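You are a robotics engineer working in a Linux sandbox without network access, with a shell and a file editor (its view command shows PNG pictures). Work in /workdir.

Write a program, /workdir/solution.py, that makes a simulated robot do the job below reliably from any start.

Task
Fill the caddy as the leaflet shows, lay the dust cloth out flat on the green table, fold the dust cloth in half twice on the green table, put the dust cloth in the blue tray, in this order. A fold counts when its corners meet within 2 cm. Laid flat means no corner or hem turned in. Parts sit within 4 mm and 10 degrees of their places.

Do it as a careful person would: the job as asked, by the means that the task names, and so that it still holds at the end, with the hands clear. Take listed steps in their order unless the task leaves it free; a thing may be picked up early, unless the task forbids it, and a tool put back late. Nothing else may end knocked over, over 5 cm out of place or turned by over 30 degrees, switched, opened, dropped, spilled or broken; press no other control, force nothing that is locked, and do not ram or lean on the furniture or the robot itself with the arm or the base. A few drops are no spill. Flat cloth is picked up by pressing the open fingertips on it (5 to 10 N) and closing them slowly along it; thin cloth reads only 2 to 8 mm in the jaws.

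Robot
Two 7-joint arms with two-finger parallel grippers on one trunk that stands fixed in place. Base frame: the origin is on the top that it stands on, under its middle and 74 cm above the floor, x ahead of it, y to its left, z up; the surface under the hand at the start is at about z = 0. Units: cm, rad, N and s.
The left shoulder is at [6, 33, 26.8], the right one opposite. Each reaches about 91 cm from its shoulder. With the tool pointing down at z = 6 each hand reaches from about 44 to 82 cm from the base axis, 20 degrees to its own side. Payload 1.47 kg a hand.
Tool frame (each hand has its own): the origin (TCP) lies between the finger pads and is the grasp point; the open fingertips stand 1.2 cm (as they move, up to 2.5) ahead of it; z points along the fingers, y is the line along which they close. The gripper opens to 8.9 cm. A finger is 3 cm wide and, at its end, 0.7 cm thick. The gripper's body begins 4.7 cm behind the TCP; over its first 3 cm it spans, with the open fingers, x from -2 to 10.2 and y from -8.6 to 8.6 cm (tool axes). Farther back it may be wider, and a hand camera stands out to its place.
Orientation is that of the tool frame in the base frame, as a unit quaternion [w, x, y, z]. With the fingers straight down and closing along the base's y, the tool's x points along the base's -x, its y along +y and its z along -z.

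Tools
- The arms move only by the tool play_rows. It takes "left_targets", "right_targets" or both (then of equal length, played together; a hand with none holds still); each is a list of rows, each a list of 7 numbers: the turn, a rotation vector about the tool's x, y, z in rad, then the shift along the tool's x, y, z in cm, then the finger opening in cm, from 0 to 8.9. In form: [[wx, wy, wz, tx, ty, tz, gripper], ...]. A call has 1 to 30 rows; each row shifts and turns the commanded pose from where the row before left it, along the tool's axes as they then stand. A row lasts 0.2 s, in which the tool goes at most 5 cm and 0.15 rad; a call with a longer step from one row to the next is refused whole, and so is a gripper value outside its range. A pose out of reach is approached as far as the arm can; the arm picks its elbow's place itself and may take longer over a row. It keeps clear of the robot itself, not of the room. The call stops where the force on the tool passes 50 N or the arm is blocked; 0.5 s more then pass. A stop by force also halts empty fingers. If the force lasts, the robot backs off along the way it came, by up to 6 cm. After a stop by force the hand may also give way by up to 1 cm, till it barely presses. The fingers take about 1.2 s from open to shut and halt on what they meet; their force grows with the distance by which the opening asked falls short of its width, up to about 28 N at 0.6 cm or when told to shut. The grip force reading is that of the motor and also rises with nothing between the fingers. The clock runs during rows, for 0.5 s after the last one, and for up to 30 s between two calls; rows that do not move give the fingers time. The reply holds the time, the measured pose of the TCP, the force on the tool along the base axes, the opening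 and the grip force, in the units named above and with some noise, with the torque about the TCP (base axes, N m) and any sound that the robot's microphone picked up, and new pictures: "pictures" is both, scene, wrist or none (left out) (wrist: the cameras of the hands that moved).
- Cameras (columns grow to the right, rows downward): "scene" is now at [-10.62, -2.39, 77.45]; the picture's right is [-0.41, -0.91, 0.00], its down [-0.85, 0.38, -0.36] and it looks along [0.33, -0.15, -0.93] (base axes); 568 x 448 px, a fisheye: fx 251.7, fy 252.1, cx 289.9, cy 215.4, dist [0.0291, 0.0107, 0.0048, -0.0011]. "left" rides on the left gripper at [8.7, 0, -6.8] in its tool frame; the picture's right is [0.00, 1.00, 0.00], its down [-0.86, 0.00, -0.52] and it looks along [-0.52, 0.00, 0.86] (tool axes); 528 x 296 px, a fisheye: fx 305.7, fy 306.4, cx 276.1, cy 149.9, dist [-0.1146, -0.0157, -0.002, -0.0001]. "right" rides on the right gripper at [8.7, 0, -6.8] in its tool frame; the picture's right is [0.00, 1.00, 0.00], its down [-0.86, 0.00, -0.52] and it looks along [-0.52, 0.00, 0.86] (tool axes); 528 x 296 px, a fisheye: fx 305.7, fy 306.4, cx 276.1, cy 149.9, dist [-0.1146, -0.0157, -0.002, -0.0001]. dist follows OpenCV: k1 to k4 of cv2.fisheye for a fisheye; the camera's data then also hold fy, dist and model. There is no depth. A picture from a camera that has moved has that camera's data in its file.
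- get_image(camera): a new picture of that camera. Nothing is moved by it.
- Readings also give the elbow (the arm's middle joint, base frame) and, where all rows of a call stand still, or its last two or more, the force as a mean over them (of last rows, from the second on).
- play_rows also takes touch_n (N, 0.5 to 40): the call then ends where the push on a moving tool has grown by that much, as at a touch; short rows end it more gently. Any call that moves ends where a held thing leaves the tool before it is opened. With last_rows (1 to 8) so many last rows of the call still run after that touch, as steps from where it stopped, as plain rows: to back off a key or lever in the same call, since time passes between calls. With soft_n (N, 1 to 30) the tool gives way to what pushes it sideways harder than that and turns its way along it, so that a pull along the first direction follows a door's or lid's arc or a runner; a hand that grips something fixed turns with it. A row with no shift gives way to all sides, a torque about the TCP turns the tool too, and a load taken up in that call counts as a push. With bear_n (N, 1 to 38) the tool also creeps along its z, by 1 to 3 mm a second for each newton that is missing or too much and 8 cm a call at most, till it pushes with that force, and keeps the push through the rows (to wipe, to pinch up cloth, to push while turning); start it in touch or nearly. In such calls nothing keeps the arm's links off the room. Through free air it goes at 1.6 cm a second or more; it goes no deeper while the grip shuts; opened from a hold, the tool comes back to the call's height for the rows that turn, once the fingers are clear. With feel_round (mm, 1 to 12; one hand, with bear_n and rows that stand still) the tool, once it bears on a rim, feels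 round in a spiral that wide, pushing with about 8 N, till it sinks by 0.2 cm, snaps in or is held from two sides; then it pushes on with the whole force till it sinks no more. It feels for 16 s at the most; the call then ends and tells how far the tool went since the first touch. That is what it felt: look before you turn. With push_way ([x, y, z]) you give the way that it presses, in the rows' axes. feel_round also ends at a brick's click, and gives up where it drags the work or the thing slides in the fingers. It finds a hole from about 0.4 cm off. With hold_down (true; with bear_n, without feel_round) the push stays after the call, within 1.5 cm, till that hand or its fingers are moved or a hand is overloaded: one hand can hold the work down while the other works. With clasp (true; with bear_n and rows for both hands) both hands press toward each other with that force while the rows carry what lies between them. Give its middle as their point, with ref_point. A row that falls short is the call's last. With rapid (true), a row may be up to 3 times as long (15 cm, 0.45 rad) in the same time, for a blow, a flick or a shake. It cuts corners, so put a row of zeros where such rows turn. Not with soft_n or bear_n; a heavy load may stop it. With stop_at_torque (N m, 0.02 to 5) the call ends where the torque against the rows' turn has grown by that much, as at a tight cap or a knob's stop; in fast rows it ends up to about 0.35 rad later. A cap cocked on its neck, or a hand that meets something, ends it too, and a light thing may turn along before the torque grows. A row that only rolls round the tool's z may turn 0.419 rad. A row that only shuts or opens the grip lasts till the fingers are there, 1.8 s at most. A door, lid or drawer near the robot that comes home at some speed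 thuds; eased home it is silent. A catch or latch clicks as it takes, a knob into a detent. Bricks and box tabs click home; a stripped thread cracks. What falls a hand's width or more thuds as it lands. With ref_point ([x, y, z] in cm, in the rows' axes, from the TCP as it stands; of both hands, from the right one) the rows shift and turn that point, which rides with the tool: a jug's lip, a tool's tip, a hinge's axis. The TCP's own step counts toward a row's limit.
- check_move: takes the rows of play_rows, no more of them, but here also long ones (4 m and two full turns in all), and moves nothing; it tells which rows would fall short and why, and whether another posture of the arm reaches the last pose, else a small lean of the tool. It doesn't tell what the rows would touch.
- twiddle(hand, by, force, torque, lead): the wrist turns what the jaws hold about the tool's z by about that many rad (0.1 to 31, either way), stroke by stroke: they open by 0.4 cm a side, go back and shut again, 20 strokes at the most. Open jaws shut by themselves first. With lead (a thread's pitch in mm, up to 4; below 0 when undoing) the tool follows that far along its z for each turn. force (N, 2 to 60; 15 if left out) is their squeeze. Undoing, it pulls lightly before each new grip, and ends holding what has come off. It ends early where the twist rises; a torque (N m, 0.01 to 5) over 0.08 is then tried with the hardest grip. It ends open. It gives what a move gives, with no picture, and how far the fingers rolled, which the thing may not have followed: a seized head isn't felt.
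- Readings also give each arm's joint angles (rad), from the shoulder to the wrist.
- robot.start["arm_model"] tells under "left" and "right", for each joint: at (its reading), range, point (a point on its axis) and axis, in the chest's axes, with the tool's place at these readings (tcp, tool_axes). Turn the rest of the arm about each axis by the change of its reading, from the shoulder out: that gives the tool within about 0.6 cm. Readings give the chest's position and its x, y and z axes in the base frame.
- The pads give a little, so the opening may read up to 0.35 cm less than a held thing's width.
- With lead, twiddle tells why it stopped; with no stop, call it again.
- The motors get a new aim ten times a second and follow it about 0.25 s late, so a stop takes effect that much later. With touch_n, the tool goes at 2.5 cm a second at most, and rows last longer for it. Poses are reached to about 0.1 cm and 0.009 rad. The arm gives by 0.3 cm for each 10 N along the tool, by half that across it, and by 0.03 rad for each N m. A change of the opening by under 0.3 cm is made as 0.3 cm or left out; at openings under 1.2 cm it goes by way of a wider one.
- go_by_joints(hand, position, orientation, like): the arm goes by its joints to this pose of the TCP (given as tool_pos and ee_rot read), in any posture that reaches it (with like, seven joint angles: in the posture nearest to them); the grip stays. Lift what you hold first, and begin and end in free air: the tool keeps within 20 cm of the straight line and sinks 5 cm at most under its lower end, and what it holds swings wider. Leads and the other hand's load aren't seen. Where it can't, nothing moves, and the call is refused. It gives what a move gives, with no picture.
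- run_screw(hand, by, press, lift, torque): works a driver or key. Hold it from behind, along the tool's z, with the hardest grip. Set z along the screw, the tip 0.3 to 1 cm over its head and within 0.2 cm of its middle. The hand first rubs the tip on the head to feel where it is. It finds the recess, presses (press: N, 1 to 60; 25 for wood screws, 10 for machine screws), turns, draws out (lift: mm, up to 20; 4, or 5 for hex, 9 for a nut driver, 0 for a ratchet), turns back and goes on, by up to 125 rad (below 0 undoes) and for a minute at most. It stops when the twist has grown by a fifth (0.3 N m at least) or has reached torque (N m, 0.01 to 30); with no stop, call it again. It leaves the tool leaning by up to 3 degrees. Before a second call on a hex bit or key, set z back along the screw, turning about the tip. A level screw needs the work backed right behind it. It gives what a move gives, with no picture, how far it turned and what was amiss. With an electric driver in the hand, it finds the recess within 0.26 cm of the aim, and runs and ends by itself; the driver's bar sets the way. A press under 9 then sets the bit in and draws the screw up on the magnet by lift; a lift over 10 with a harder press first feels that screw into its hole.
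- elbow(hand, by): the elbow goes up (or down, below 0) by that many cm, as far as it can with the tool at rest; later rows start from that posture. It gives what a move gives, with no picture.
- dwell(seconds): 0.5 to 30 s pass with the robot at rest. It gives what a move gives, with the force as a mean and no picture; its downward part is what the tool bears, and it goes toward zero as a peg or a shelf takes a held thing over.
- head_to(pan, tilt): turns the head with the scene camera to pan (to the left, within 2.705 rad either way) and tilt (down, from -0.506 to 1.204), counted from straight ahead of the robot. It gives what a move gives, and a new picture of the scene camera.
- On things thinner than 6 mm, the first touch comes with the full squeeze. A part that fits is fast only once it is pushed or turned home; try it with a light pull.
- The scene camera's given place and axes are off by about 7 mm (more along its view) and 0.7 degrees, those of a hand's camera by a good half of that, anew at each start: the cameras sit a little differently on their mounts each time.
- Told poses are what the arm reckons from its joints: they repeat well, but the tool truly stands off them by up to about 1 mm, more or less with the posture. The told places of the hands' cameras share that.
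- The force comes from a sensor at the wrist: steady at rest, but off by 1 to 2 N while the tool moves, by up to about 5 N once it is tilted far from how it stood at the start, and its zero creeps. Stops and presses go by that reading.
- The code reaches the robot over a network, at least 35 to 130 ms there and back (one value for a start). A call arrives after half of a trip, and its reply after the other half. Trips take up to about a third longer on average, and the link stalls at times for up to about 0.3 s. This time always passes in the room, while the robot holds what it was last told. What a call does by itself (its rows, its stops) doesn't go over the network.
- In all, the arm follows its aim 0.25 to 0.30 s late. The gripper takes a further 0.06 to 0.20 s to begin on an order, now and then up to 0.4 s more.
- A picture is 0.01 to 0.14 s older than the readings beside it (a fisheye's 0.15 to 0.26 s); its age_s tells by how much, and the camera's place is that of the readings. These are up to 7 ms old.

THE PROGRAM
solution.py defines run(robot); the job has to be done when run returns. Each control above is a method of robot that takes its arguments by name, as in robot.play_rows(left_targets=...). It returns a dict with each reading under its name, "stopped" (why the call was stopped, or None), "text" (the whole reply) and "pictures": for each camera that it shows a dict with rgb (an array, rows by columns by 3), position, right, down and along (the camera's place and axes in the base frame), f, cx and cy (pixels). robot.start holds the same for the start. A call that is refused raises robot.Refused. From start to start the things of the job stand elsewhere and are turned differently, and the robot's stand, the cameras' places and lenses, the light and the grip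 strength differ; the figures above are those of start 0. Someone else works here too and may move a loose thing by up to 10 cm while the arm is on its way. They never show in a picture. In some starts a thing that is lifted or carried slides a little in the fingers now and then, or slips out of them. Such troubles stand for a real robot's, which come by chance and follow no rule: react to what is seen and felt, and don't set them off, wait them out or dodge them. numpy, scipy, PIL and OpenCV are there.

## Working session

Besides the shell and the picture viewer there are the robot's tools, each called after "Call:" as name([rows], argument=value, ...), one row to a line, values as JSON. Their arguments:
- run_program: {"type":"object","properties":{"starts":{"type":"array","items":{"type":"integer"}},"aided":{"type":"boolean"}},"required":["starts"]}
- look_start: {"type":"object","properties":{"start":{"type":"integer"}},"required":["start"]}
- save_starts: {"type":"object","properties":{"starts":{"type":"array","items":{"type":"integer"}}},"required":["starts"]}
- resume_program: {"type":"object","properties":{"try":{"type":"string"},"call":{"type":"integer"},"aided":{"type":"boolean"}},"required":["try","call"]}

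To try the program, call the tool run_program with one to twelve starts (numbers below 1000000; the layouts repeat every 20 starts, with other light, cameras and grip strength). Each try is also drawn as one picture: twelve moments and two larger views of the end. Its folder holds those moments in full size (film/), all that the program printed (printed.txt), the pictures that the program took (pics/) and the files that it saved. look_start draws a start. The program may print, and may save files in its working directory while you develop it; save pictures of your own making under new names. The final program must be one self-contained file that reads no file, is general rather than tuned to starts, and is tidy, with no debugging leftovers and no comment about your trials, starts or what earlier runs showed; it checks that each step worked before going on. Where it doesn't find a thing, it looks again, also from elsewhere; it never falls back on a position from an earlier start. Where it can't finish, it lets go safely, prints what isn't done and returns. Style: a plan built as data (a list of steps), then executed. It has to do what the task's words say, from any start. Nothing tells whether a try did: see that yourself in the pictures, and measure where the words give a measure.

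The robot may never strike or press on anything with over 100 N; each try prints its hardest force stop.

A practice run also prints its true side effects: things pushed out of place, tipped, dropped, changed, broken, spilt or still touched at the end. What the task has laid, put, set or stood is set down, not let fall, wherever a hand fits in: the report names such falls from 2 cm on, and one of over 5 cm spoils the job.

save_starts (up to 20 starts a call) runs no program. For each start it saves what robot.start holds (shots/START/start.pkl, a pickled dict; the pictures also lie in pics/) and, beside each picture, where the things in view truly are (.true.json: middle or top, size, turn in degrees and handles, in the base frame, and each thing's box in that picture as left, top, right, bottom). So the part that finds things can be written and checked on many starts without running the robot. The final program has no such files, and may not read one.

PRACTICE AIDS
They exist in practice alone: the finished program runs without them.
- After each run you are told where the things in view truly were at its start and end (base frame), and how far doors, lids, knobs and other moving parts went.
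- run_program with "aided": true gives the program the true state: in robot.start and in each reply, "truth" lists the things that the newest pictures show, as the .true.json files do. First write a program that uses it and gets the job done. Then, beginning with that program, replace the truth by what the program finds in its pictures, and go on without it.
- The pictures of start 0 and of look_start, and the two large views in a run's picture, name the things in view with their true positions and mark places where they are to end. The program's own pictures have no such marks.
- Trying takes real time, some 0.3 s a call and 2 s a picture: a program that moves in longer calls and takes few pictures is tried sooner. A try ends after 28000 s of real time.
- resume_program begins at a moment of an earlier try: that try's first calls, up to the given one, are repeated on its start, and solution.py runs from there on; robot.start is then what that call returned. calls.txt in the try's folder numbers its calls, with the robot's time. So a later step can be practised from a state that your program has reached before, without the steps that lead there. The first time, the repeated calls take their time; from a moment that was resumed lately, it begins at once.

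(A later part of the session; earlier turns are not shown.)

```bash
cd /workdir; ls; wc -l src/*.py
```

```text
__pycache__
dev
my
pics
runs
shots
solution.py
src
start0
  322 src/a_base.py
  135 src/b_parts.py
  111 src/c_arms.py
  273 src/d_caddy.py
  132 src/e_tray.py
  243 src/f_cloth.py
  148 src/g_spread.py
  111 src/h_fold.py
   45 src/i_plan.py
 1520 total
```

```bash
cd /workdir; cat src/a_base.py src/c_arms.py
```

```text
"""Fill the caddy, then spread the dust cloth, fold it twice and put it in the tray.

Lengths are in cm and angles in degrees.  A pose is (x, y, z, yaw, lean_x, lean_y); for a
hand, the lean is how far its fingers point away from straight down, and toward where.
"""
import math

import cv2
import numpy as np
from scipy.ndimage import gaussian_filter1d
from scipy.optimize import least_squares
from scipy.spatial.transform import Rotation

LEFT, RIGHT = 'left', 'right'
OTHER, SIDE = {LEFT: RIGHT, RIGHT: LEFT}, {LEFT: 1, RIGHT: -1}
SHOULDER = {LEFT: np.array([6.0, 33.0]), RIGHT: np.array([6.0, -33.0])}
UP = np.array([0.0, 0.0, 1.0])
FINGERS_DOWN = np.diag([-1.0, 1.0, -1.0])
WIDE_OPEN = 8.9


class Trouble(Exception):
    """A step did not come off."""


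# ---------------------------------------------------------------- geometry

def norm(v):
    return np.linalg.norm(v, axis=-1)


def unit(angle):
    return np.array([math.cos(math.radians(angle)), math.sin(math.radians(angle))])


def heading(v):
    return math.degrees(math.atan2(v[1], v[0]))


def cross(a, b):
    return a[..., 0] * b[..., 1] - a[..., 1] * b[..., 0]


def nearest(angle, reference, period=360):
    """The equivalent of an angle that lies nearest to a reference."""
    return reference + (angle - reference + period / 2) % period - period / 2


def rotation(vector):
    return cv2.Rodrigues(np.radians(np.asarray(vector, float)))[0]


def pose(xy, z=0.0, yaw=0.0, lean=(0.0, 0.0)):
    return np.array([xy[0], xy[1], z, yaw, lean[0], lean[1]], float)


def frame(p):
    return rotation([p[5], -p[4], 0]) @ rotation([0, 0, p[3]])


def tool_axes(p):
    return frame(p) @ FINGERS_DOWN


def pose_of(place, axes, yaw_near):
    """The pose with this place and frame."""
    up = axes[:, 2]
    lean = -up[:2] / (norm(up[:2]) + 1e-12) * math.degrees(math.acos(np.clip(up[2], -1, 1)))
    ahead = rotation([lean[1], -lean[0], 0]).T @ axes[:, 0]
    return pose(place, place[2], nearest(heading(ahead), yaw_near), lean)


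def carried(thing, before, after):
    """Where a thing goes that rides with something which goes from one pose to another."""
    return pose_of(to_base(after, to_local(before, thing[:3])), frame(after) @ frame(before).T @ frame(thing),
                   thing[3] + after[3] - before[3])


def to_base(p, points):
    return np.asarray(points, float) @ frame(p).T + p[:3]


def to_local(p, points):
    return (np.asarray(points, float) - p[:3]) @ frame(p)


def meeting_point(rays):
    """The point nearest to some rays, each a start and a direction."""
    across = [np.eye(3) - np.outer(way, way) / (way @ way) for _, way in rays]
    return np.linalg.solve(sum(across), sum(a @ start for a, (start, _) in zip(across, rays)))


def at_height(p, z):
    return np.array([p[0], p[1], z, *p[3:]])


def shifted(p, xy=(0.0, 0.0), z=0.0):
    return p + [xy[0], xy[1], z, 0, 0, 0]


def azimuth(hand, xy):
    return heading(np.asarray(xy[:2]) - SHOULDER[hand])


def easy_pose(hand, xy, z, pitch=0.0, turn=0.0):
    """Hand pose with the wrist turned from its middle and the fingers pitched to the camera's side."""
    way = azimuth(hand, xy) + turn
    return pose(xy, z, way + 180, unit(way) * pitch)


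def fingertips(xy, z, yaw, lean=(0, 0), opening=0.0, finger=0):
    """The hand pose that puts the fingertips, or with finger +1 or -1 one of them, at a place."""
    p = pose(xy, z, yaw, lean)
    reach = np.interp(opening, (2.8, 4.4, 5.9, 7.3, 8.9), (2.6, 2.45, 2.2, 1.85, 1.2))
    return np.concatenate([to_base(p, (0, -finger * opening / 2, reach)), p[3:]])


def upright(hand, xy, z, yaw):
    """Fingertips at a place, with no more lean than keeps the wrist away from the arm's own foot."""
    slope = np.clip((23.5 - norm(np.asarray(xy[:2]) - SHOULDER[hand])) / 29.6, 0, 0.5)
    return fingertips(xy, z, yaw, -unit(azimuth(hand, xy)) * math.degrees(math.asin(slope)))


def side_by_side(xy, z, way, span, pitch=0.0, opening=0.0):
    """Both hands abreast, closing along a heading and pitched back against it, placed by their lower fingertips."""
    return {hand: fingertips(np.asarray(xy[:2]) + unit(way + 90) * side * span / 2, z, way + 270, -unit(way) * pitch,
                             opening, np.sign(pitch)) for hand, side in SIDE.items()}


# ---------------------------------------------------------------- pictures

class Grid:
    """Cells over a part of the table; rows run along x and columns along y."""

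    def __init__(self, x_from, x_to, y_from, y_to, cell):
        self.cell = cell
        self.origin = np.array([x_from, y_from], float)
        self.xy = np.stack(np.meshgrid(np.arange(x_from, x_to, cell), np.arange(y_from, y_to, cell),
                                       indexing='ij'), -1)
        self.possible = np.ones(self.xy.shape[:2], bool)

    @classmethod
    def around(cls, xy, radius, cell):
        return cls(xy[0] - radius, xy[0] + radius + cell / 2, xy[1] - radius, xy[1] + radius + cell / 2, cell)

    def points(self, z):
        return np.dstack([self.xy, np.full(self.xy.shape[:2], float(z))])


class View:
    """A fisheye picture with the place it was taken from."""

    def __init__(self, picture, mount):
        self.rgb = picture['rgb'].astype(np.float32)
        self.focus = np.array([picture['f'], picture['fy']])
        self.middle = np.array([picture['cx'], picture['cy']])
        self.distortion = np.array(picture['dist'])
        self.told_place = np.array(picture['position'], float)
        self.told_axes = np.array([picture['right'], picture['down'], picture['along']], float).T
        self.remount(mount)

    def remount(self, mount):
        """Correct the told place by a shift and a turn of the camera on its mount."""
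        self.place = self.told_place + self.told_axes @ mount[:3]
        self.axes = self.told_axes @ rotation(mount[3:])

    def project(self, points):
        q = (np.asarray(points, float) - self.place) @ self.axes
        off_axis = norm(q[..., :2]) + 1e-9
        angle = np.arctan2(off_axis, q[..., 2])
        bent = angle * (1 + sum(k * angle ** (2 * i + 2) for i, k in enumerate(self.distortion)))
        pixels = q[..., :2] * (bent / off_axis)[..., None] * self.focus + self.middle
        pixels[angle > 1.05] = -99
        return pixels.astype(np.float32)

    def colours(self, points):
        """The colours seen at a table of points; NaN where they are out of the picture."""
        return cv2.remap(self.rgb, self.project(points), None, cv2.INTER_LINEAR, borderValue=(np.nan,) * 3)


def warmth(rgb):
    return rgb[..., 0] - rgb[..., 2]


def blueness(rgb):
    return rgb[..., 2] - rgb[..., 0]


def whiteness(rgb):
    return np.minimum(rgb[..., 0], rgb[..., 2])


def redness(rgb):
    return 100 * np.log((rgb[..., 0] + 12) / (rgb[..., 1] + 12))


def deep_redness(rgb):
    return redness(rgb) - 0.5 * rgb[..., 1]


def lightness(rgb):
    return rgb[..., 0]


def match(image, grid, paint, radius, yaws=(0,)):
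    """Best likeness of an image to a pattern paint(u, v) at each cell, and the yaw that gives it."""
    xy = Grid.around((0, 0), round(radius / grid.cell) * grid.cell, grid.cell).xy
    seen = (~np.isnan(image)).astype(np.float32)
    image = np.nan_to_num(image - np.nanmean(image)).astype(np.float32)
    best, best_yaw = np.zeros(image.shape), np.zeros(image.shape)

    def total(values, kernel):
        return cv2.filter2D(values, -1, kernel.astype(np.float32), borderType=cv2.BORDER_CONSTANT)

    for yaw in yaws:
        pattern = paint(xy @ unit(yaw), xy @ unit(yaw + 90))
        used = ~np.isnan(pattern)
        pattern, used = np.nan_to_num(pattern), used / used.sum()
        share = total(seen, used) + 1e-6
        mean, pattern_mean = total(image, used) / share, total(seen, used * pattern) / share
        spread = total(image ** 2, used) / share - mean ** 2
        pattern_spread = total(seen, used * pattern ** 2) / share - pattern_mean ** 2
        likeness = (total(image, used * pattern) / share - mean * pattern_mean) / np.sqrt(
            (np.maximum(spread, 0) + 40) * (np.maximum(pattern_spread, 0) + 1e-3))
        likeness *= np.clip(share / 0.75, 0, 1) * grid.possible
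        best_yaw[likeness > best] = yaw
        best = np.maximum(best, likeness)
    return best, best_yaw


def peak(values):
    return np.unravel_index(np.argmax(values), values.shape)


# ---------------------------------------------------------------- fitting shapes to edges
# A shape is a function of the camera's place in the thing's own frame.  It gives the thing's
# visible edges, each as points, tangents, and the way in which a colour channel rises there.

def circle_edge(middle, radius, rising, count=32, facing=None, arc=72):
    """A level circle; the channel rises outward (+1) or inward (-1).  With facing, only that side."""
    angles = np.arange(count) * 2 * np.pi / count
    out = np.stack([np.cos(angles), np.sin(angles), 0 * angles], 1)
    if facing is not None:
        out = out[out[:, :2] @ facing[:2] > math.cos(math.radians(arc)) * norm(facing[:2])]
    return middle + out * radius, np.cross(UP, out), out * rising


def line_edge(start, end, rising, count=16):
    points = np.linspace(start, end, count)
    tangent = (points[-1] - points[0]) / norm(points[-1] - points[0])
    return points, np.tile(tangent, (count, 1)), np.tile(rising, (count, 1))


def box_edges(camera, half, top):
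    """The outline of a box on the table, with the channel rising inward."""
    edges = []
    for angle in (0, 90, 180, 270):
        out, along = np.append(unit(angle), 0), np.append(unit(angle + 90), 0)
        middle, reach = out * (np.abs(out[:2]) @ half), np.abs(along[:2]) @ half - 0.8
        if (camera - middle) @ out < 0:
            middle = middle + UP * top
        edges.append(line_edge(middle - along * reach, middle + along * reach, -out))
    return edges


def snap_edges(view, shape, channel, where, reach):
    """Pair the edge points of a shape with the rays on which the picture has those edges."""
    points, tangents, ways = map(np.vstack, zip(*shape(to_local(where, view.place))))
    step, rim = 0.03, 10
    offsets = np.arange(-reach - rim * step, reach + rim * step, step)
    probes = to_base(where, points[:, None] + ways[:, None] * offsets[:, None])
    slope = gaussian_filter1d(channel(view.colours(probes)), 2.5, axis=1, order=1)[:, rim:-rim]
    in_view = ~np.isnan(slope).any(1)
    slope = np.nan_to_num(slope)
    steepest = slope.argmax(1)
    good = in_view & (steepest > 0) & (steepest < slope.shape[1] - 1) & (slope.max(1) > 1.2)
    steepest = steepest[good]
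    before, top, after = (slope[good, steepest + i] for i in (-1, 0, 1))
    found = offsets[rim + steepest] + step * (before - after) / (2 * (before - 2 * top + after) - 1e-9)
    rays = (to_base(where, points[good] + ways[good] * found[:, None]) - view.place) @ view.axes
    return points[good], tangents[good], rays, len(points)


def edge_misses(view, pairs, where):
    """By how many pixels each edge point misses its ray."""
    points, tangents, rays, _ = pairs
    across = np.cross(rays @ view.axes.T, tangents @ frame(where).T)
    sight = to_base(where, points) - view.place
    return view.focus[0] * (across * sight).sum(1) / (norm(across) * norm(sight))


def fit_shape(views, shape, channel, guess, slack, reaches=(0.9, 0.5, 0.3), mount=None):
    """Fit a thing's pose, within a slack for each number, and the camera's mount if one is given.

    Returns the pose, the share of the edges that each view bears out, and the mount.
    """
    slack = np.concatenate([slack, np.full(6, 0.0 if mount is None else 0.3)])
    start = np.concatenate([guess, np.zeros(6) if mount is None else mount])
    free = np.flatnonzero(slack)

    def apply(change):
        values = start.copy()
        values[free] += change
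        if mount is not None:
            for view in views:
                view.remount(values[6:])
        return values

    def misses(change):
        where = apply(change)[:6]
        pixels = np.concatenate([edge_misses(v, p, where) for v, p in zip(views, pairs)]) / (2 * reach)
        return np.concatenate([np.sign(pixels) * np.sqrt(np.log1p(pixels ** 2)), 0.6 * change / slack[free]])

    change = np.zeros(len(free))
    for reach in reaches:
        where = apply(change)[:6]
        pairs = [snap_edges(view, shape, channel, where, reach) for view in views]
        change = least_squares(misses, change, max_nfev=25).x
    values = apply(change)
    shares = [np.sum(np.abs(edge_misses(v, p, values[:6])) < 1.5) / p[3] for v, p in zip(views, pairs)]
    return values[:6], shares, values[6:]


# ---------------------------------------------------------------- the arms

class Arms:
    """Moves the hands through poses and keeps the newest readings."""

    def __init__(self, robot):
        self.robot = robot
        self.reading = robot.start
        self.opening = {LEFT: WIDE_OPEN, RIGHT: WIDE_OPEN}
        self.mount = {camera: np.zeros(6) for camera in (LEFT, RIGHT, 'scene')}

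    def pose(self, hand):
        place = np.array(self.reading[hand + '_tool_pos'], float)
        w, x, y, z = self.reading[hand + '_ee_rot']
        roll = math.degrees(self.reading[hand + '_joint angles'][6]) * (1 if hand == RIGHT else -1)
        return pose_of(place, Rotation.from_quat([x, y, z, w]).as_matrix() @ FINGERS_DOWN,
                       azimuth(hand, place) + 180 - roll)

    def width(self, hand):
        return self.reading[hand + '_grip_width']

    def force(self, hand):
        return np.array(self.reading.get(hand + '_mean force') or self.reading[hand + '_ft_force'], float)

    def look(self, camera):
        return View(self.robot.get_image(camera=camera)['pictures'][camera], self.mount[camera])

    def play(self, rows, **options):
        """Play rows for one or both hands; False if they were stopped or fell short."""
        for first in range(0, max(map(len, rows.values())), 30):
            self.reading = self.robot.play_rows(
                **{hand + '_targets': some[first:first + 30] for hand, some in rows.items()}, **options)
            if self.reading['stopped'] or 'out of reach' in self.reading['text']:
                return False
        return True

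    def rows(self, hand, start, goal, count, opening=None):
        """Rows from one pose to another, and from the present opening to a new one."""
        path = np.linspace(start, goal, count + 1)
        axes = [tool_axes(p) for p in path]
        openings = np.linspace(self.opening[hand], self.opening[hand] if opening is None else opening, count + 1)
        self.opening[hand] = openings[-1]
        return [[*Rotation.from_matrix(axes[i].T @ axes[i + 1]).as_rotvec().tolist(),
                 *(axes[i].T @ (path[i + 1, :3] - path[i, :3])).tolist(), float(openings[i + 1])]
                for i in range(count)]

    def move(self, *stations, step=4.5, rest=0, opening=None, **options):
        """Go through stations at step cm a row; False if the way was not finished.

        A station is {hand: pose}, or a pair of that and an opening which the fingers come to along the way.
        """
        stations = [station if isinstance(station, tuple) else (station, None) for station in stations]
        self.opening.update(opening or {})
        now = {hand: self.pose(hand) for hand in set(opening or {}).union(*(poses for poses, _ in stations))}
        rows = {hand: [] for hand in now}
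        for poses, width in stations:
            count = max(math.ceil(max(norm((goal - now[hand])[:3]) / step,
                                      (abs((goal - now[hand])[3]) + norm((goal - now[hand])[4:])) / 8.4,
                                      0 if width is None else abs(width - self.opening[hand]) / 0.8, 1))
                        for hand, goal in poses.items())
            for hand in now:
                rows[hand] += self.rows(hand, now[hand], poses.get(hand, now[hand]), count, width)
            now.update(poses)
        for hand in now:
            rows[hand] += self.rows(hand, now[hand], now[hand], 1) * rest
        return self.play(rows, **options)

    def go(self, *stations, **options):
        """A move that has to get there."""
        if not self.move(*stations, **options):
            raise Trouble(self.reading['stopped'] or 'a pose is out of reach')

    def fingers(self, opening, rest=1):
        self.move(opening=opening, rest=rest)

    def raised(self, z, *hands):
        return {hand: at_height(self.pose(hand), max(z, self.pose(hand)[2])) for hand in hands}

    def rise(self, hand, z, **options):
        return self.move(self.raised(z, hand), **options)


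def hand_outline(opening):
    """Points on the outside of a gripper with its camera, in the frame of its pose."""
    points = [(x, side * (opening / 2 + thickness * part), z)
              for z, thickness in ((-2.5, 0.7), (-1.0, 1.1), (0.5, 1.7), (2.5, 2.8), (4.7, 4.15), (7.5, 4.15))
              for x in (-1.5, 0, 1.5) for side in (-1, 1) for part in (0, 0.5, 1)]
    points += [(x, y, z) for x in (-10.2, -8, -6, -4) for y in (-2.5, 0, 2.5) for z in (4.7, 9)]
    points += [(*unit(angle) * (5, 6.5), z) for angle in range(0, 360, 30) for z in (9, 16)]
    return np.array(points)


def gap_to_post(points, xy, radius, top):
    return np.maximum(norm(points[..., :2] - xy[:2]) - radius, points[..., 2] - top)


def gap_to_box(points, where, half, top):
    return np.maximum((np.abs(to_local(where, points)[..., :2]) - half).max(-1), points[..., 2] - top)


def gap_to_leaflet(points, leaflet):
    u, v, z = np.moveaxis(to_local(leaflet, points), -1, 0)
    return np.max([np.abs(u) - LEAFLET_HALF, 0.9 * (z * LEAFLET_SLOPE - v), v - LEAFLET_DEPTH, z - LEAFLET_HEIGHT], 0)


def wrist_in_reach(hand, p):
    """Whether the wrist is neither too near its shoulder nor too far from it, and within its roll."""
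    wrist = to_base(p, UP * 27)
    return 19.5 < norm(wrist[:2] - SHOULDER[hand]) < 71 and abs(p[3] - 180 - azimuth(hand, wrist)) < 168
```

```bash
cd /workdir; cat src/f_cloth.py src/g_spread.py
```

```text
# ---------------------------------------------------------------- seeing the cloth

LONG, SHORT = 44.5, 31.0


def cloth_cells(view, points):
    """At which of a table of points cloth is seen: warmer than the table, but neither wood nor a white arm."""
    rgb = cv2.GaussianBlur(view.colours(points), (0, 0), 0.8)
    (red, yellow), (table_red, table_yellow) = tints(rgb), table_tint(view)
    with np.errstate(invalid='ignore'):
        return (red - table_red > 0.12) & (np.abs(yellow - table_yellow - 0.02) < 0.13) & (rgb[..., 1] > 45)


def outline_of(cells, grid):
    """The outline of the largest patch of cells, counter-clockwise in steps of 2 mm, or None."""
    cells = cv2.morphologyEx(cells.astype(np.uint8), cv2.MORPH_CLOSE, np.ones((3, 3)))
    contours = cv2.findContours(cells, cv2.RETR_EXTERNAL, cv2.CHAIN_APPROX_NONE)[0]
    largest = max(contours, key=cv2.contourArea, default=None)
    if largest is None or cv2.contourArea(largest) * grid.cell ** 2 < 12:
        return None
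    points = largest[:, 0, ::-1] * grid.cell + grid.origin
    if cv2.contourArea(points.astype(np.float32), oriented=True) < 0:
        points = points[::-1]
    points = gaussian_filter1d(points, 1.0, axis=0, mode='wrap')
    along = np.concatenate([[0], np.cumsum(norm(np.diff(points, axis=0)))])
    return np.stack([np.interp(np.arange(0, along[-1], 0.2), along, points[:, i]) for i in (0, 1)], 1)


def tips_of(outline):
    """The points that stick out of an outline: (how much like a corner, place, outward heading), best first."""
    def wedge(reach):
        back, ahead = np.roll(outline, reach, 0) - outline, np.roll(outline, -reach, 0) - outline
        return np.degrees(np.arctan2(cross(ahead, back), (ahead * back).sum(1))) % 360, back, ahead

    angles = np.array([wedge(reach)[0] for reach in (6, 12, 20)])
    _, back, ahead = wedge(15)
    sharpness = angles.mean(0)
    tips = []
    for i in np.flatnonzero(sharpness < 140):
        if sharpness[i] <= np.take(sharpness, range(i - 10, i + 11), mode='wrap').min():
            likeness = 1 - np.abs(angles[:, i] - (98, 90, 88)).mean() / 45
            tips.append((likeness, outline[i], heading(-back[i] / norm(back[i]) - ahead[i] / norm(ahead[i]))))
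    return sorted(tips, key=lambda tip: -tip[0])


def farthest(outline, way):
    return outline[np.argmax(outline @ unit(way))]


class Sheet:
    """The rectangle that an outline comes nearest to.  Its way is the heading of the sides that run outward."""

    def __init__(self, outline):
        self.outline = outline
        self.way = nearest(cv2.minAreaRect(outline.astype(np.float32))[2], 0, 90)
        for _ in range(2):
            local = np.stack([outline @ unit(self.way), outline @ unit(self.way + 90)], 1)
            low, high = local.min(0), local.max(0)
            side = np.argmin(np.hstack([local - low, high - local]), 1)
            slopes = [np.polyfit(local[side == i, 1 - i % 2], local[side == i, i % 2], 1)[0] * (1 if i % 2 else -1)
                      for i in range(4) if np.sum(side == i) > 10]
            self.way += math.degrees(np.median(slopes))
        local = np.stack([outline @ unit(self.way), outline @ unit(self.way + 90)], 1)
        near, right, far, left = (np.median(local[side == i, i % 2]) if np.any(side == i) else 0 for i in range(4))
        self.middle = unit(self.way) * (near + far) / 2 + unit(self.way + 90) * (right + left) / 2
        self.depth, self.width = far - near, left - right
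        outside = np.max(np.hstack([(near, right) - local, local - (far, left)]), 1)
        self.flaw = np.abs(outside).max()

    def point(self, out, across):
        return self.middle + unit(self.way) * out + unit(self.way + 90) * across

    def measures(self, depth, width, slack, flaw):
        return abs(self.depth - depth) < slack and abs(self.width - width) < slack and self.flaw < flaw


# ---------------------------------------------------------------- handling the cloth

PINCH_OPENING, PINCH_INSET = 5.6, 3.6


class Cloth:
    """Looking at the cloth, pinching it and dragging it."""

    def __init__(self, arms, caddy, tray):
        self.arms, self.caddy, self.tray = arms, caddy, tray
        self.outward = {LEFT: 0.0, RIGHT: 0.0}

    @property
    def edge(self):
        return self.tray.far_edge

    @property
    def centre(self):
        """The y of the middle of the free part of the table."""
        return float(np.clip(self.tray.where[1] - TRAY_HALF[0] - LONG / 2 - 2, -5, 0))

    def outline(self, camera, grid, z=0.3):
        x, y = np.moveaxis(grid.xy, -1, 0)
        on_table = (x > 6) & (x < self.edge - 0.6) & (y < self.tray.left_edge - 2)
        return outline_of(cloth_cells(self.arms.look(camera), grid.points(z)) & on_table, grid)

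    def overview(self):
        outline = self.outline('scene', Grid(6, 60, -52, 48, 0.25))
        if outline is None:
            raise Trouble('the cloth is not in view')
        return outline

    def from_above(self, hand, xy, z, height=0.3):
        """The outline as a hand's camera shows it from above a place."""
        self.arms.go(self.arms.raised(14, hand), {hand: pose((max(xy[0] - z / 10, 28), xy[1]), z, 180, (22, 0))},
                     opening={hand: WIDE_OPEN}, rest=1)
        outline = self.outline(hand, Grid.around(xy, 0.8 * z, 0.12), height)
        if outline is None:
            raise Trouble('the cloth is not where it was')
        return outline

    def aside(self, *hands):
        self.arms.go(self.arms.raised(20, *hands), {hand: ASIDE[hand] for hand in hands})

    def room(self, p):
        """The least gap between a pinching hand and the things on the table."""
        points = to_base(p, hand_outline(PINCH_OPENING))
        return min(self.caddy.room(points), gap_to_box(points, self.tray.where, TRAY_HALF, TRAY_TOP).min())

    def pinch_pose(self, hand, tip, outward, later=None):
        """The pose for pinching a tip along its heading; with later, one that can then be turned to that heading."""
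        xy = tip - unit(outward) * PINCH_INSET
        middle = azimuth(hand, xy) + 180

        def strain(p):
            turned = 0 if later is None else abs(p[3] + nearest(later - outward, 0) - 180)
            return max(abs(p[3] - middle), turned) + 200 * (self.room(p) < 1)

        return min((pose(xy, 3.2, nearest(outward + turn, middle)) for turn in (-90, 90)), key=strain)

    def can_pinch(self, hand, tip, outward):
        p = self.pinch_pose(hand, tip, outward)
        return 21 < norm(p[:2] - SHOULDER[hand]) < 69 and norm(p[:2]) > 17 and self.room(p) > 1

    def holds(self, hand):
        return self.arms.opening[hand] == 0 and self.arms.width(hand) > 0.13

    def squeeze(self, poses):
        """Press open fingers on the cloth and close them slowly; whether all of them then hold it."""
        arms = self.arms
        arms.go({hand: at_height(p, 9) for hand, p in poses.items()}, {hand: at_height(p, 5) for hand, p in poses.items()})
        arms.move(poses, step=0.5, touch_n=6)
        openings = [PINCH_OPENING] * 2 + list(np.linspace(PINCH_OPENING, 0, 7))
        arms.opening.update({hand: 0 for hand in poses})
        arms.play({hand: [[0] * 6 + [float(opening)] for opening in openings] for hand in poses}, bear_n=7)
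        return all(map(self.holds, poses))

    def pinch_tip(self, hand, tip, outward, later=None):
        """Look closely at a tip of the cloth and pinch it; False if it is gone or won't be caught."""
        arms = self.arms
        for _ in range(2):
            hover = at_height(self.pinch_pose(hand, tip, outward, later), 13)
            arms.go(arms.raised(13, hand), {hand: at_height(hover, np.clip(arms.pose(hand)[2], 13, 20))}, {hand: hover},
                    opening={hand: PINCH_OPENING}, rest=1)
            outline = self.outline(hand, Grid.around(tip, 14, 0.12))
            if outline is None or norm(outline - tip).min() > 3:
                return False
            tips = [t for t in tips_of(outline) if norm(t[1] - tip) < 4.5 and abs(nearest(t[2] - outward, 0)) < 60]
            if tips:
                _, tip, outward = max(tips, key=lambda t: t[0] - norm(t[1] - tip) / 4)
            else:
                tip = farthest(outline[norm(outline - tip) < 3.5], outward)
            low = self.pinch_pose(hand, tip, outward, later)
            self.outward[hand] = outward - low[3]
            if self.squeeze({hand: low}):
                return True
            self.let_go(hand)
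        return False

    def let_go(self, *hands):
        self.arms.fingers({hand: PINCH_OPENING for hand in hands})
        self.arms.move(self.arms.raised(14, *hands))

    def drag(self, starts, goals, yaws):
        """Press the closed fingers of both hands on the cloth and slide it over the table."""
        arms = self.arms

        def at(places, z):
            return {hand: upright(hand, places[hand], z, yaws[hand]) for hand in SIDE}

        arms.go(arms.raised(12, LEFT, RIGHT), at(starts, 10), at(starts, 2.4), opening={LEFT: 0, RIGHT: 0})
        arms.move(at(starts, 0.6), step=0.5, touch_n=4)
        arms.move(opening={LEFT: 0, RIGHT: 0}, rest=3, bear_n=4)
        pressed = {hand: to_base(arms.pose(hand), UP * -2.6)[2] for hand in SIDE}
        arms.move({hand: upright(hand, goals[hand], pressed[hand], yaws[hand]) for hand in SIDE}, step=0.6, bear_n=4)
        arms.go(arms.raised(5, LEFT, RIGHT), arms.raised(14, LEFT, RIGHT), step=2.5)

    def take_up(self):
        """Pinch the cloth by some tip, or else anywhere; gives the hand that holds it."""
        for attempt in range(6):
            middle = self.overview().mean(0)
            hand = RIGHT if middle[1] < 5 else LEFT
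            self.aside(OTHER[hand])
            outline = self.from_above(hand, middle, 30)
            tips = [tip[1:] for tip in tips_of(outline) if self.can_pinch(hand, *tip[1:])]
            if tips and attempt < 3:
                caught = self.pinch_tip(hand, *tips[attempt % len(tips)])
            else:
                self.arms.fingers({hand: PINCH_OPENING})
                caught = self.squeeze({hand: upright(hand, outline.mean(0), 0.6, 180 + 40 * (attempt % 3 - 1))})
            if caught:
                return hand
            self.let_go(hand)
            self.aside(hand)
        raise Trouble('the cloth could not be pinched')

    def set_down(self):
        """Put down what the hands still hold of the cloth, on the free part of the table, and take them aside."""
        arms = self.arms
        arms.fingers(dict(arms.opening), rest=3)
        holder = next((hand for hand in (RIGHT, LEFT) if self.holds(hand)), None)
        for hand in SIDE:
            if hand != holder:
                self.let_go(hand)
                self.aside(hand)
        if holder is not None:
            over = easy_pose(holder, (34, -12), 48)
            arms.move(arms.raised(30, holder), {holder: over}, {holder: at_height(over, 7)}, step=3)
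            self.let_go(holder)
            self.aside(holder)

    def make_room(self):
        """Get the cloth off the tray, if it has fallen there, and slide the tray aside."""
        self.set_down()
        for _ in range(3):
            self.tray.locate()
            self.aside(LEFT)
            outline = np.insert(self.overview(), 2, 0, axis=1)
            if gap_to_box(outline, self.tray.where, TRAY_HALF, TRAY_TOP).min() > -0.5:
                self.tray.slide_aside()
                self.aside(LEFT)
                return
            self.take_up()
            self.set_down()
        raise Trouble('the cloth could not be got off the tray')


# ---------------------------------------------------------------- laying the cloth flat

DIAGONAL_SPAN, EDGE_SPAN = 44.0, 37.5


class Spreader:
    """Finds the corners of the cloth by letting it hang, and lays it out by those of a long edge."""

    def __init__(self, cloth):
        self.cloth, self.arms = cloth, cloth.arms
        self.span = self.outward = None

    def apart(self, x, z, span=None):
        """Both hands with their corners pointing outward, as far as the wrists allow."""
        poses = {}
        for hand, side in SIDE.items():
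            xy = (x, self.cloth.centre + side * (span or self.span - 1) / 2)
            middle = azimuth(hand, xy) + 180
            yaw = nearest(side * self.outward - self.cloth.outward[hand], 180)
            poses[hand] = upright(hand, xy, z, np.clip(yaw, middle - 150, middle + 150))
        return poses

    def stretch(self, x, z, outward, least):
        """Hold the cloth up between the hands and draw them apart till it is taut."""
        arms = self.arms
        self.outward = outward
        arms.go(arms.raised(16, LEFT, RIGHT), self.apart(x, z, least), step=3, rest=1)
        arms.move(self.apart(x, z, 56), step=0.4, touch_n=2.5)
        self.span = norm((arms.pose(LEFT) - arms.pose(RIGHT))[:2])
        if self.span > 55 or not all(map(self.cloth.holds, SIDE)):
            raise Trouble('the cloth slipped out of the fingers')

    def sight_lowest(self, hand, plumb, way):
        """The ray from a hand's camera to the lowest point of the cloth that hangs at a place."""
        self.arms.go({hand: pose(plumb - unit(way) * 18, 46, way + 180, unit(way) * 68)}, opening={hand: WIDE_OPEN}, rest=2)
        view, grid = self.arms.look(hand), Grid(6, 52, -14, 14, 0.15)

        def in_space(places):
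            return np.concatenate([plumb + places[..., 1:] * unit(way + 90), places[..., :1]], -1)

        outline = outline_of(cloth_cells(view, in_space(grid.xy)), grid)
        if outline is None:
            raise Trouble('the hanging cloth is not in view')
        return view.place, in_space(outline[outline[:, 0] < outline[:, 0].min() + 0.4].mean(0)) - view.place

    def catch_lowest(self, holder):
        """Let the cloth hang from one hand; the other takes its lowest point, which is a corner."""
        arms, cloth, hand = self.arms, self.cloth, OTHER[holder]
        plumb, side = np.array([cloth.edge - 15, cloth.centre]), SIDE[hand]
        out, way = azimuth(holder, plumb), -side * 90
        arms.go(arms.raised(30, holder), {holder: fingertips(plumb, 66, out + 180 + side * 90, unit(out) * 55)}, step=3.5)
        for _ in range(3):
            tip = meeting_point([self.sight_lowest(hand, plumb, way + side * turn) for turn in (-35, 10)])
            if norm(tip[:2] - plumb) < 10 and 10 < tip[2] < 48:
                grip = pose(tip, tip[2] + 2.5, way + 180, unit(way) * 75)
                arms.go({hand: shifted(grip, unit(way) * -10)}, step=3.5)
                arms.go({hand: grip}, step=2)
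                arms.fingers({hand: 0})
                if cloth.holds(hand):
                    cloth.outward[hand] = 0
                    arms.go({hand: shifted(grip, (0, side * 10), 4), holder: shifted(at_height(arms.pose(holder), tip[2] + 14), (0, -side * 10))}, step=3)
                    return
                arms.go({hand: shifted(grip, unit(way) * -14)}, opening={hand: WIDE_OPEN})
        raise Trouble('the hanging corner of the cloth could not be caught')

    def take_diagonal(self):
        """End with opposite corners in the hands; gives the hand that gripped last."""
        cloth = self.cloth
        holder = cloth.take_up()
        for _ in range(4):
            self.catch_lowest(holder)
            self.stretch(34, 28, 90, 25)
            if self.span > DIAGONAL_SPAN:
                return OTHER[holder]
            self.arms.go(self.apart(34, 28, 25))
            cloth.let_go(holder)
            cloth.aside(holder)
            holder = OTHER[holder]
        raise Trouble('no opposite corners of the cloth were found')

    def take_long_edge(self):
        """Laid down by its diagonal, the cloth shows its other two corners; one hand changes over to one of them."""
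        arms, cloth = self.arms, self.cloth
        newest = self.take_diagonal()
        arms.go(self.apart(22, 28), self.apart(19, 25), step=2, rest=3)
        arms.go(self.apart(26, 19), self.apart(cloth.edge - 5, 4), step=2, rest=1)
        choices = [(likeness + 0.3 * (keeper == newest) - abs(norm(tip - arms.pose(keeper)[:2]) - 39) / 6, keeper, tip, outward)
                   for likeness, tip, outward in tips_of(cloth.overview()) for keeper in SIDE
                   if tip[0] < cloth.edge - 16 and abs(norm(tip - arms.pose(keeper)[:2]) - 39) < 6]
        if not choices:
            raise Trouble('no third corner of the cloth shows')
        _, keeper, tip, outward = max(choices, key=lambda choice: choice[0])
        hand = OTHER[keeper]
        cloth.let_go(hand)
        if not cloth.pinch_tip(hand, tip, outward, SIDE[hand] * 135):
            raise Trouble('the third corner of the cloth could not be pinched')
        self.stretch(40, 32, 135, 28)
        if abs(self.span - EDGE_SPAN) > 5:
            raise Trouble('the hands do not hold a long edge of the cloth')

    def lay_inward(self):
        """Draw the hanging cloth in over the table's edge, which smooths its free corners."""
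        edge = self.cloth.edge
        self.arms.go(self.apart(edge + 6, 32), self.apart(edge + 6, 9), step=3, rest=2)
        self.arms.go(self.apart(edge - 4, 5.5), self.apart(edge - 26, 2.5), self.apart(edge - 30, 0.6), step=2)
        self.cloth.let_go(LEFT, RIGHT)

    def lay_outward(self):
        """Take the cloth by its far corners and lay it anew; let go beyond the table's edge, they fall open."""
        arms, cloth = self.arms, self.cloth
        cloth.aside(LEFT, RIGHT)
        for hand, side in SIDE.items():
            if not any(cloth.pinch_tip(hand, farthest(cloth.overview(), side * 45), side * 45) for _ in range(2)):
                raise Trouble('a far corner of the cloth could not be pinched')
        self.stretch(40, 32, 45, 28)
        if abs(self.span - EDGE_SPAN) > 7:
            raise Trouble('the hands do not hold a long edge of the cloth')
        arms.go(self.apart(18, 32.5), step=3, rest=4)
        arms.go(self.apart(20, 28.5), self.apart(28, 21.5), self.apart(46, 4.5), self.apart(cloth.edge + 3, 1.4), step=2)
        cloth.let_go(LEFT, RIGHT)

    def smooth(self):
        """Drag the cloth in by its near corners till it lies square and wholly on the table."""
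        cloth = self.cloth
        self.arms.go(self.arms.raised(14, RIGHT), {RIGHT: pose((44, -34), 26, 180)})
        outline = cloth.from_above(LEFT, (cloth.edge - 16, cloth.centre), 38)
        starts = {hand: farthest(outline, side * 135) - unit(side * 135) * 3.2 for hand, side in SIDE.items()}
        span = norm(starts[LEFT] - starts[RIGHT])
        goals = {hand: (cloth.edge - SHORT, cloth.centre + side * (span / 2 + 0.1)) for hand, side in SIDE.items()}
        self.arms.go({LEFT: upright(LEFT, starts[LEFT], 16, 135)})
        cloth.drag(starts, goals, {LEFT: 135, RIGHT: 225})

    def is_flat(self):
        cloth = self.cloth
        cloth.aside(RIGHT)
        return Sheet(cloth.from_above(LEFT, (cloth.edge - 17, cloth.centre), 38)).measures(SHORT, LONG, 1.0, 0.9)

    def lay_flat(self):
        self.take_long_edge()
        self.lay_inward()
        for _ in range(3):
            self.lay_outward()
            self.smooth()
            if self.is_flat():
                return
        raise Trouble('the cloth does not lie flat')
```

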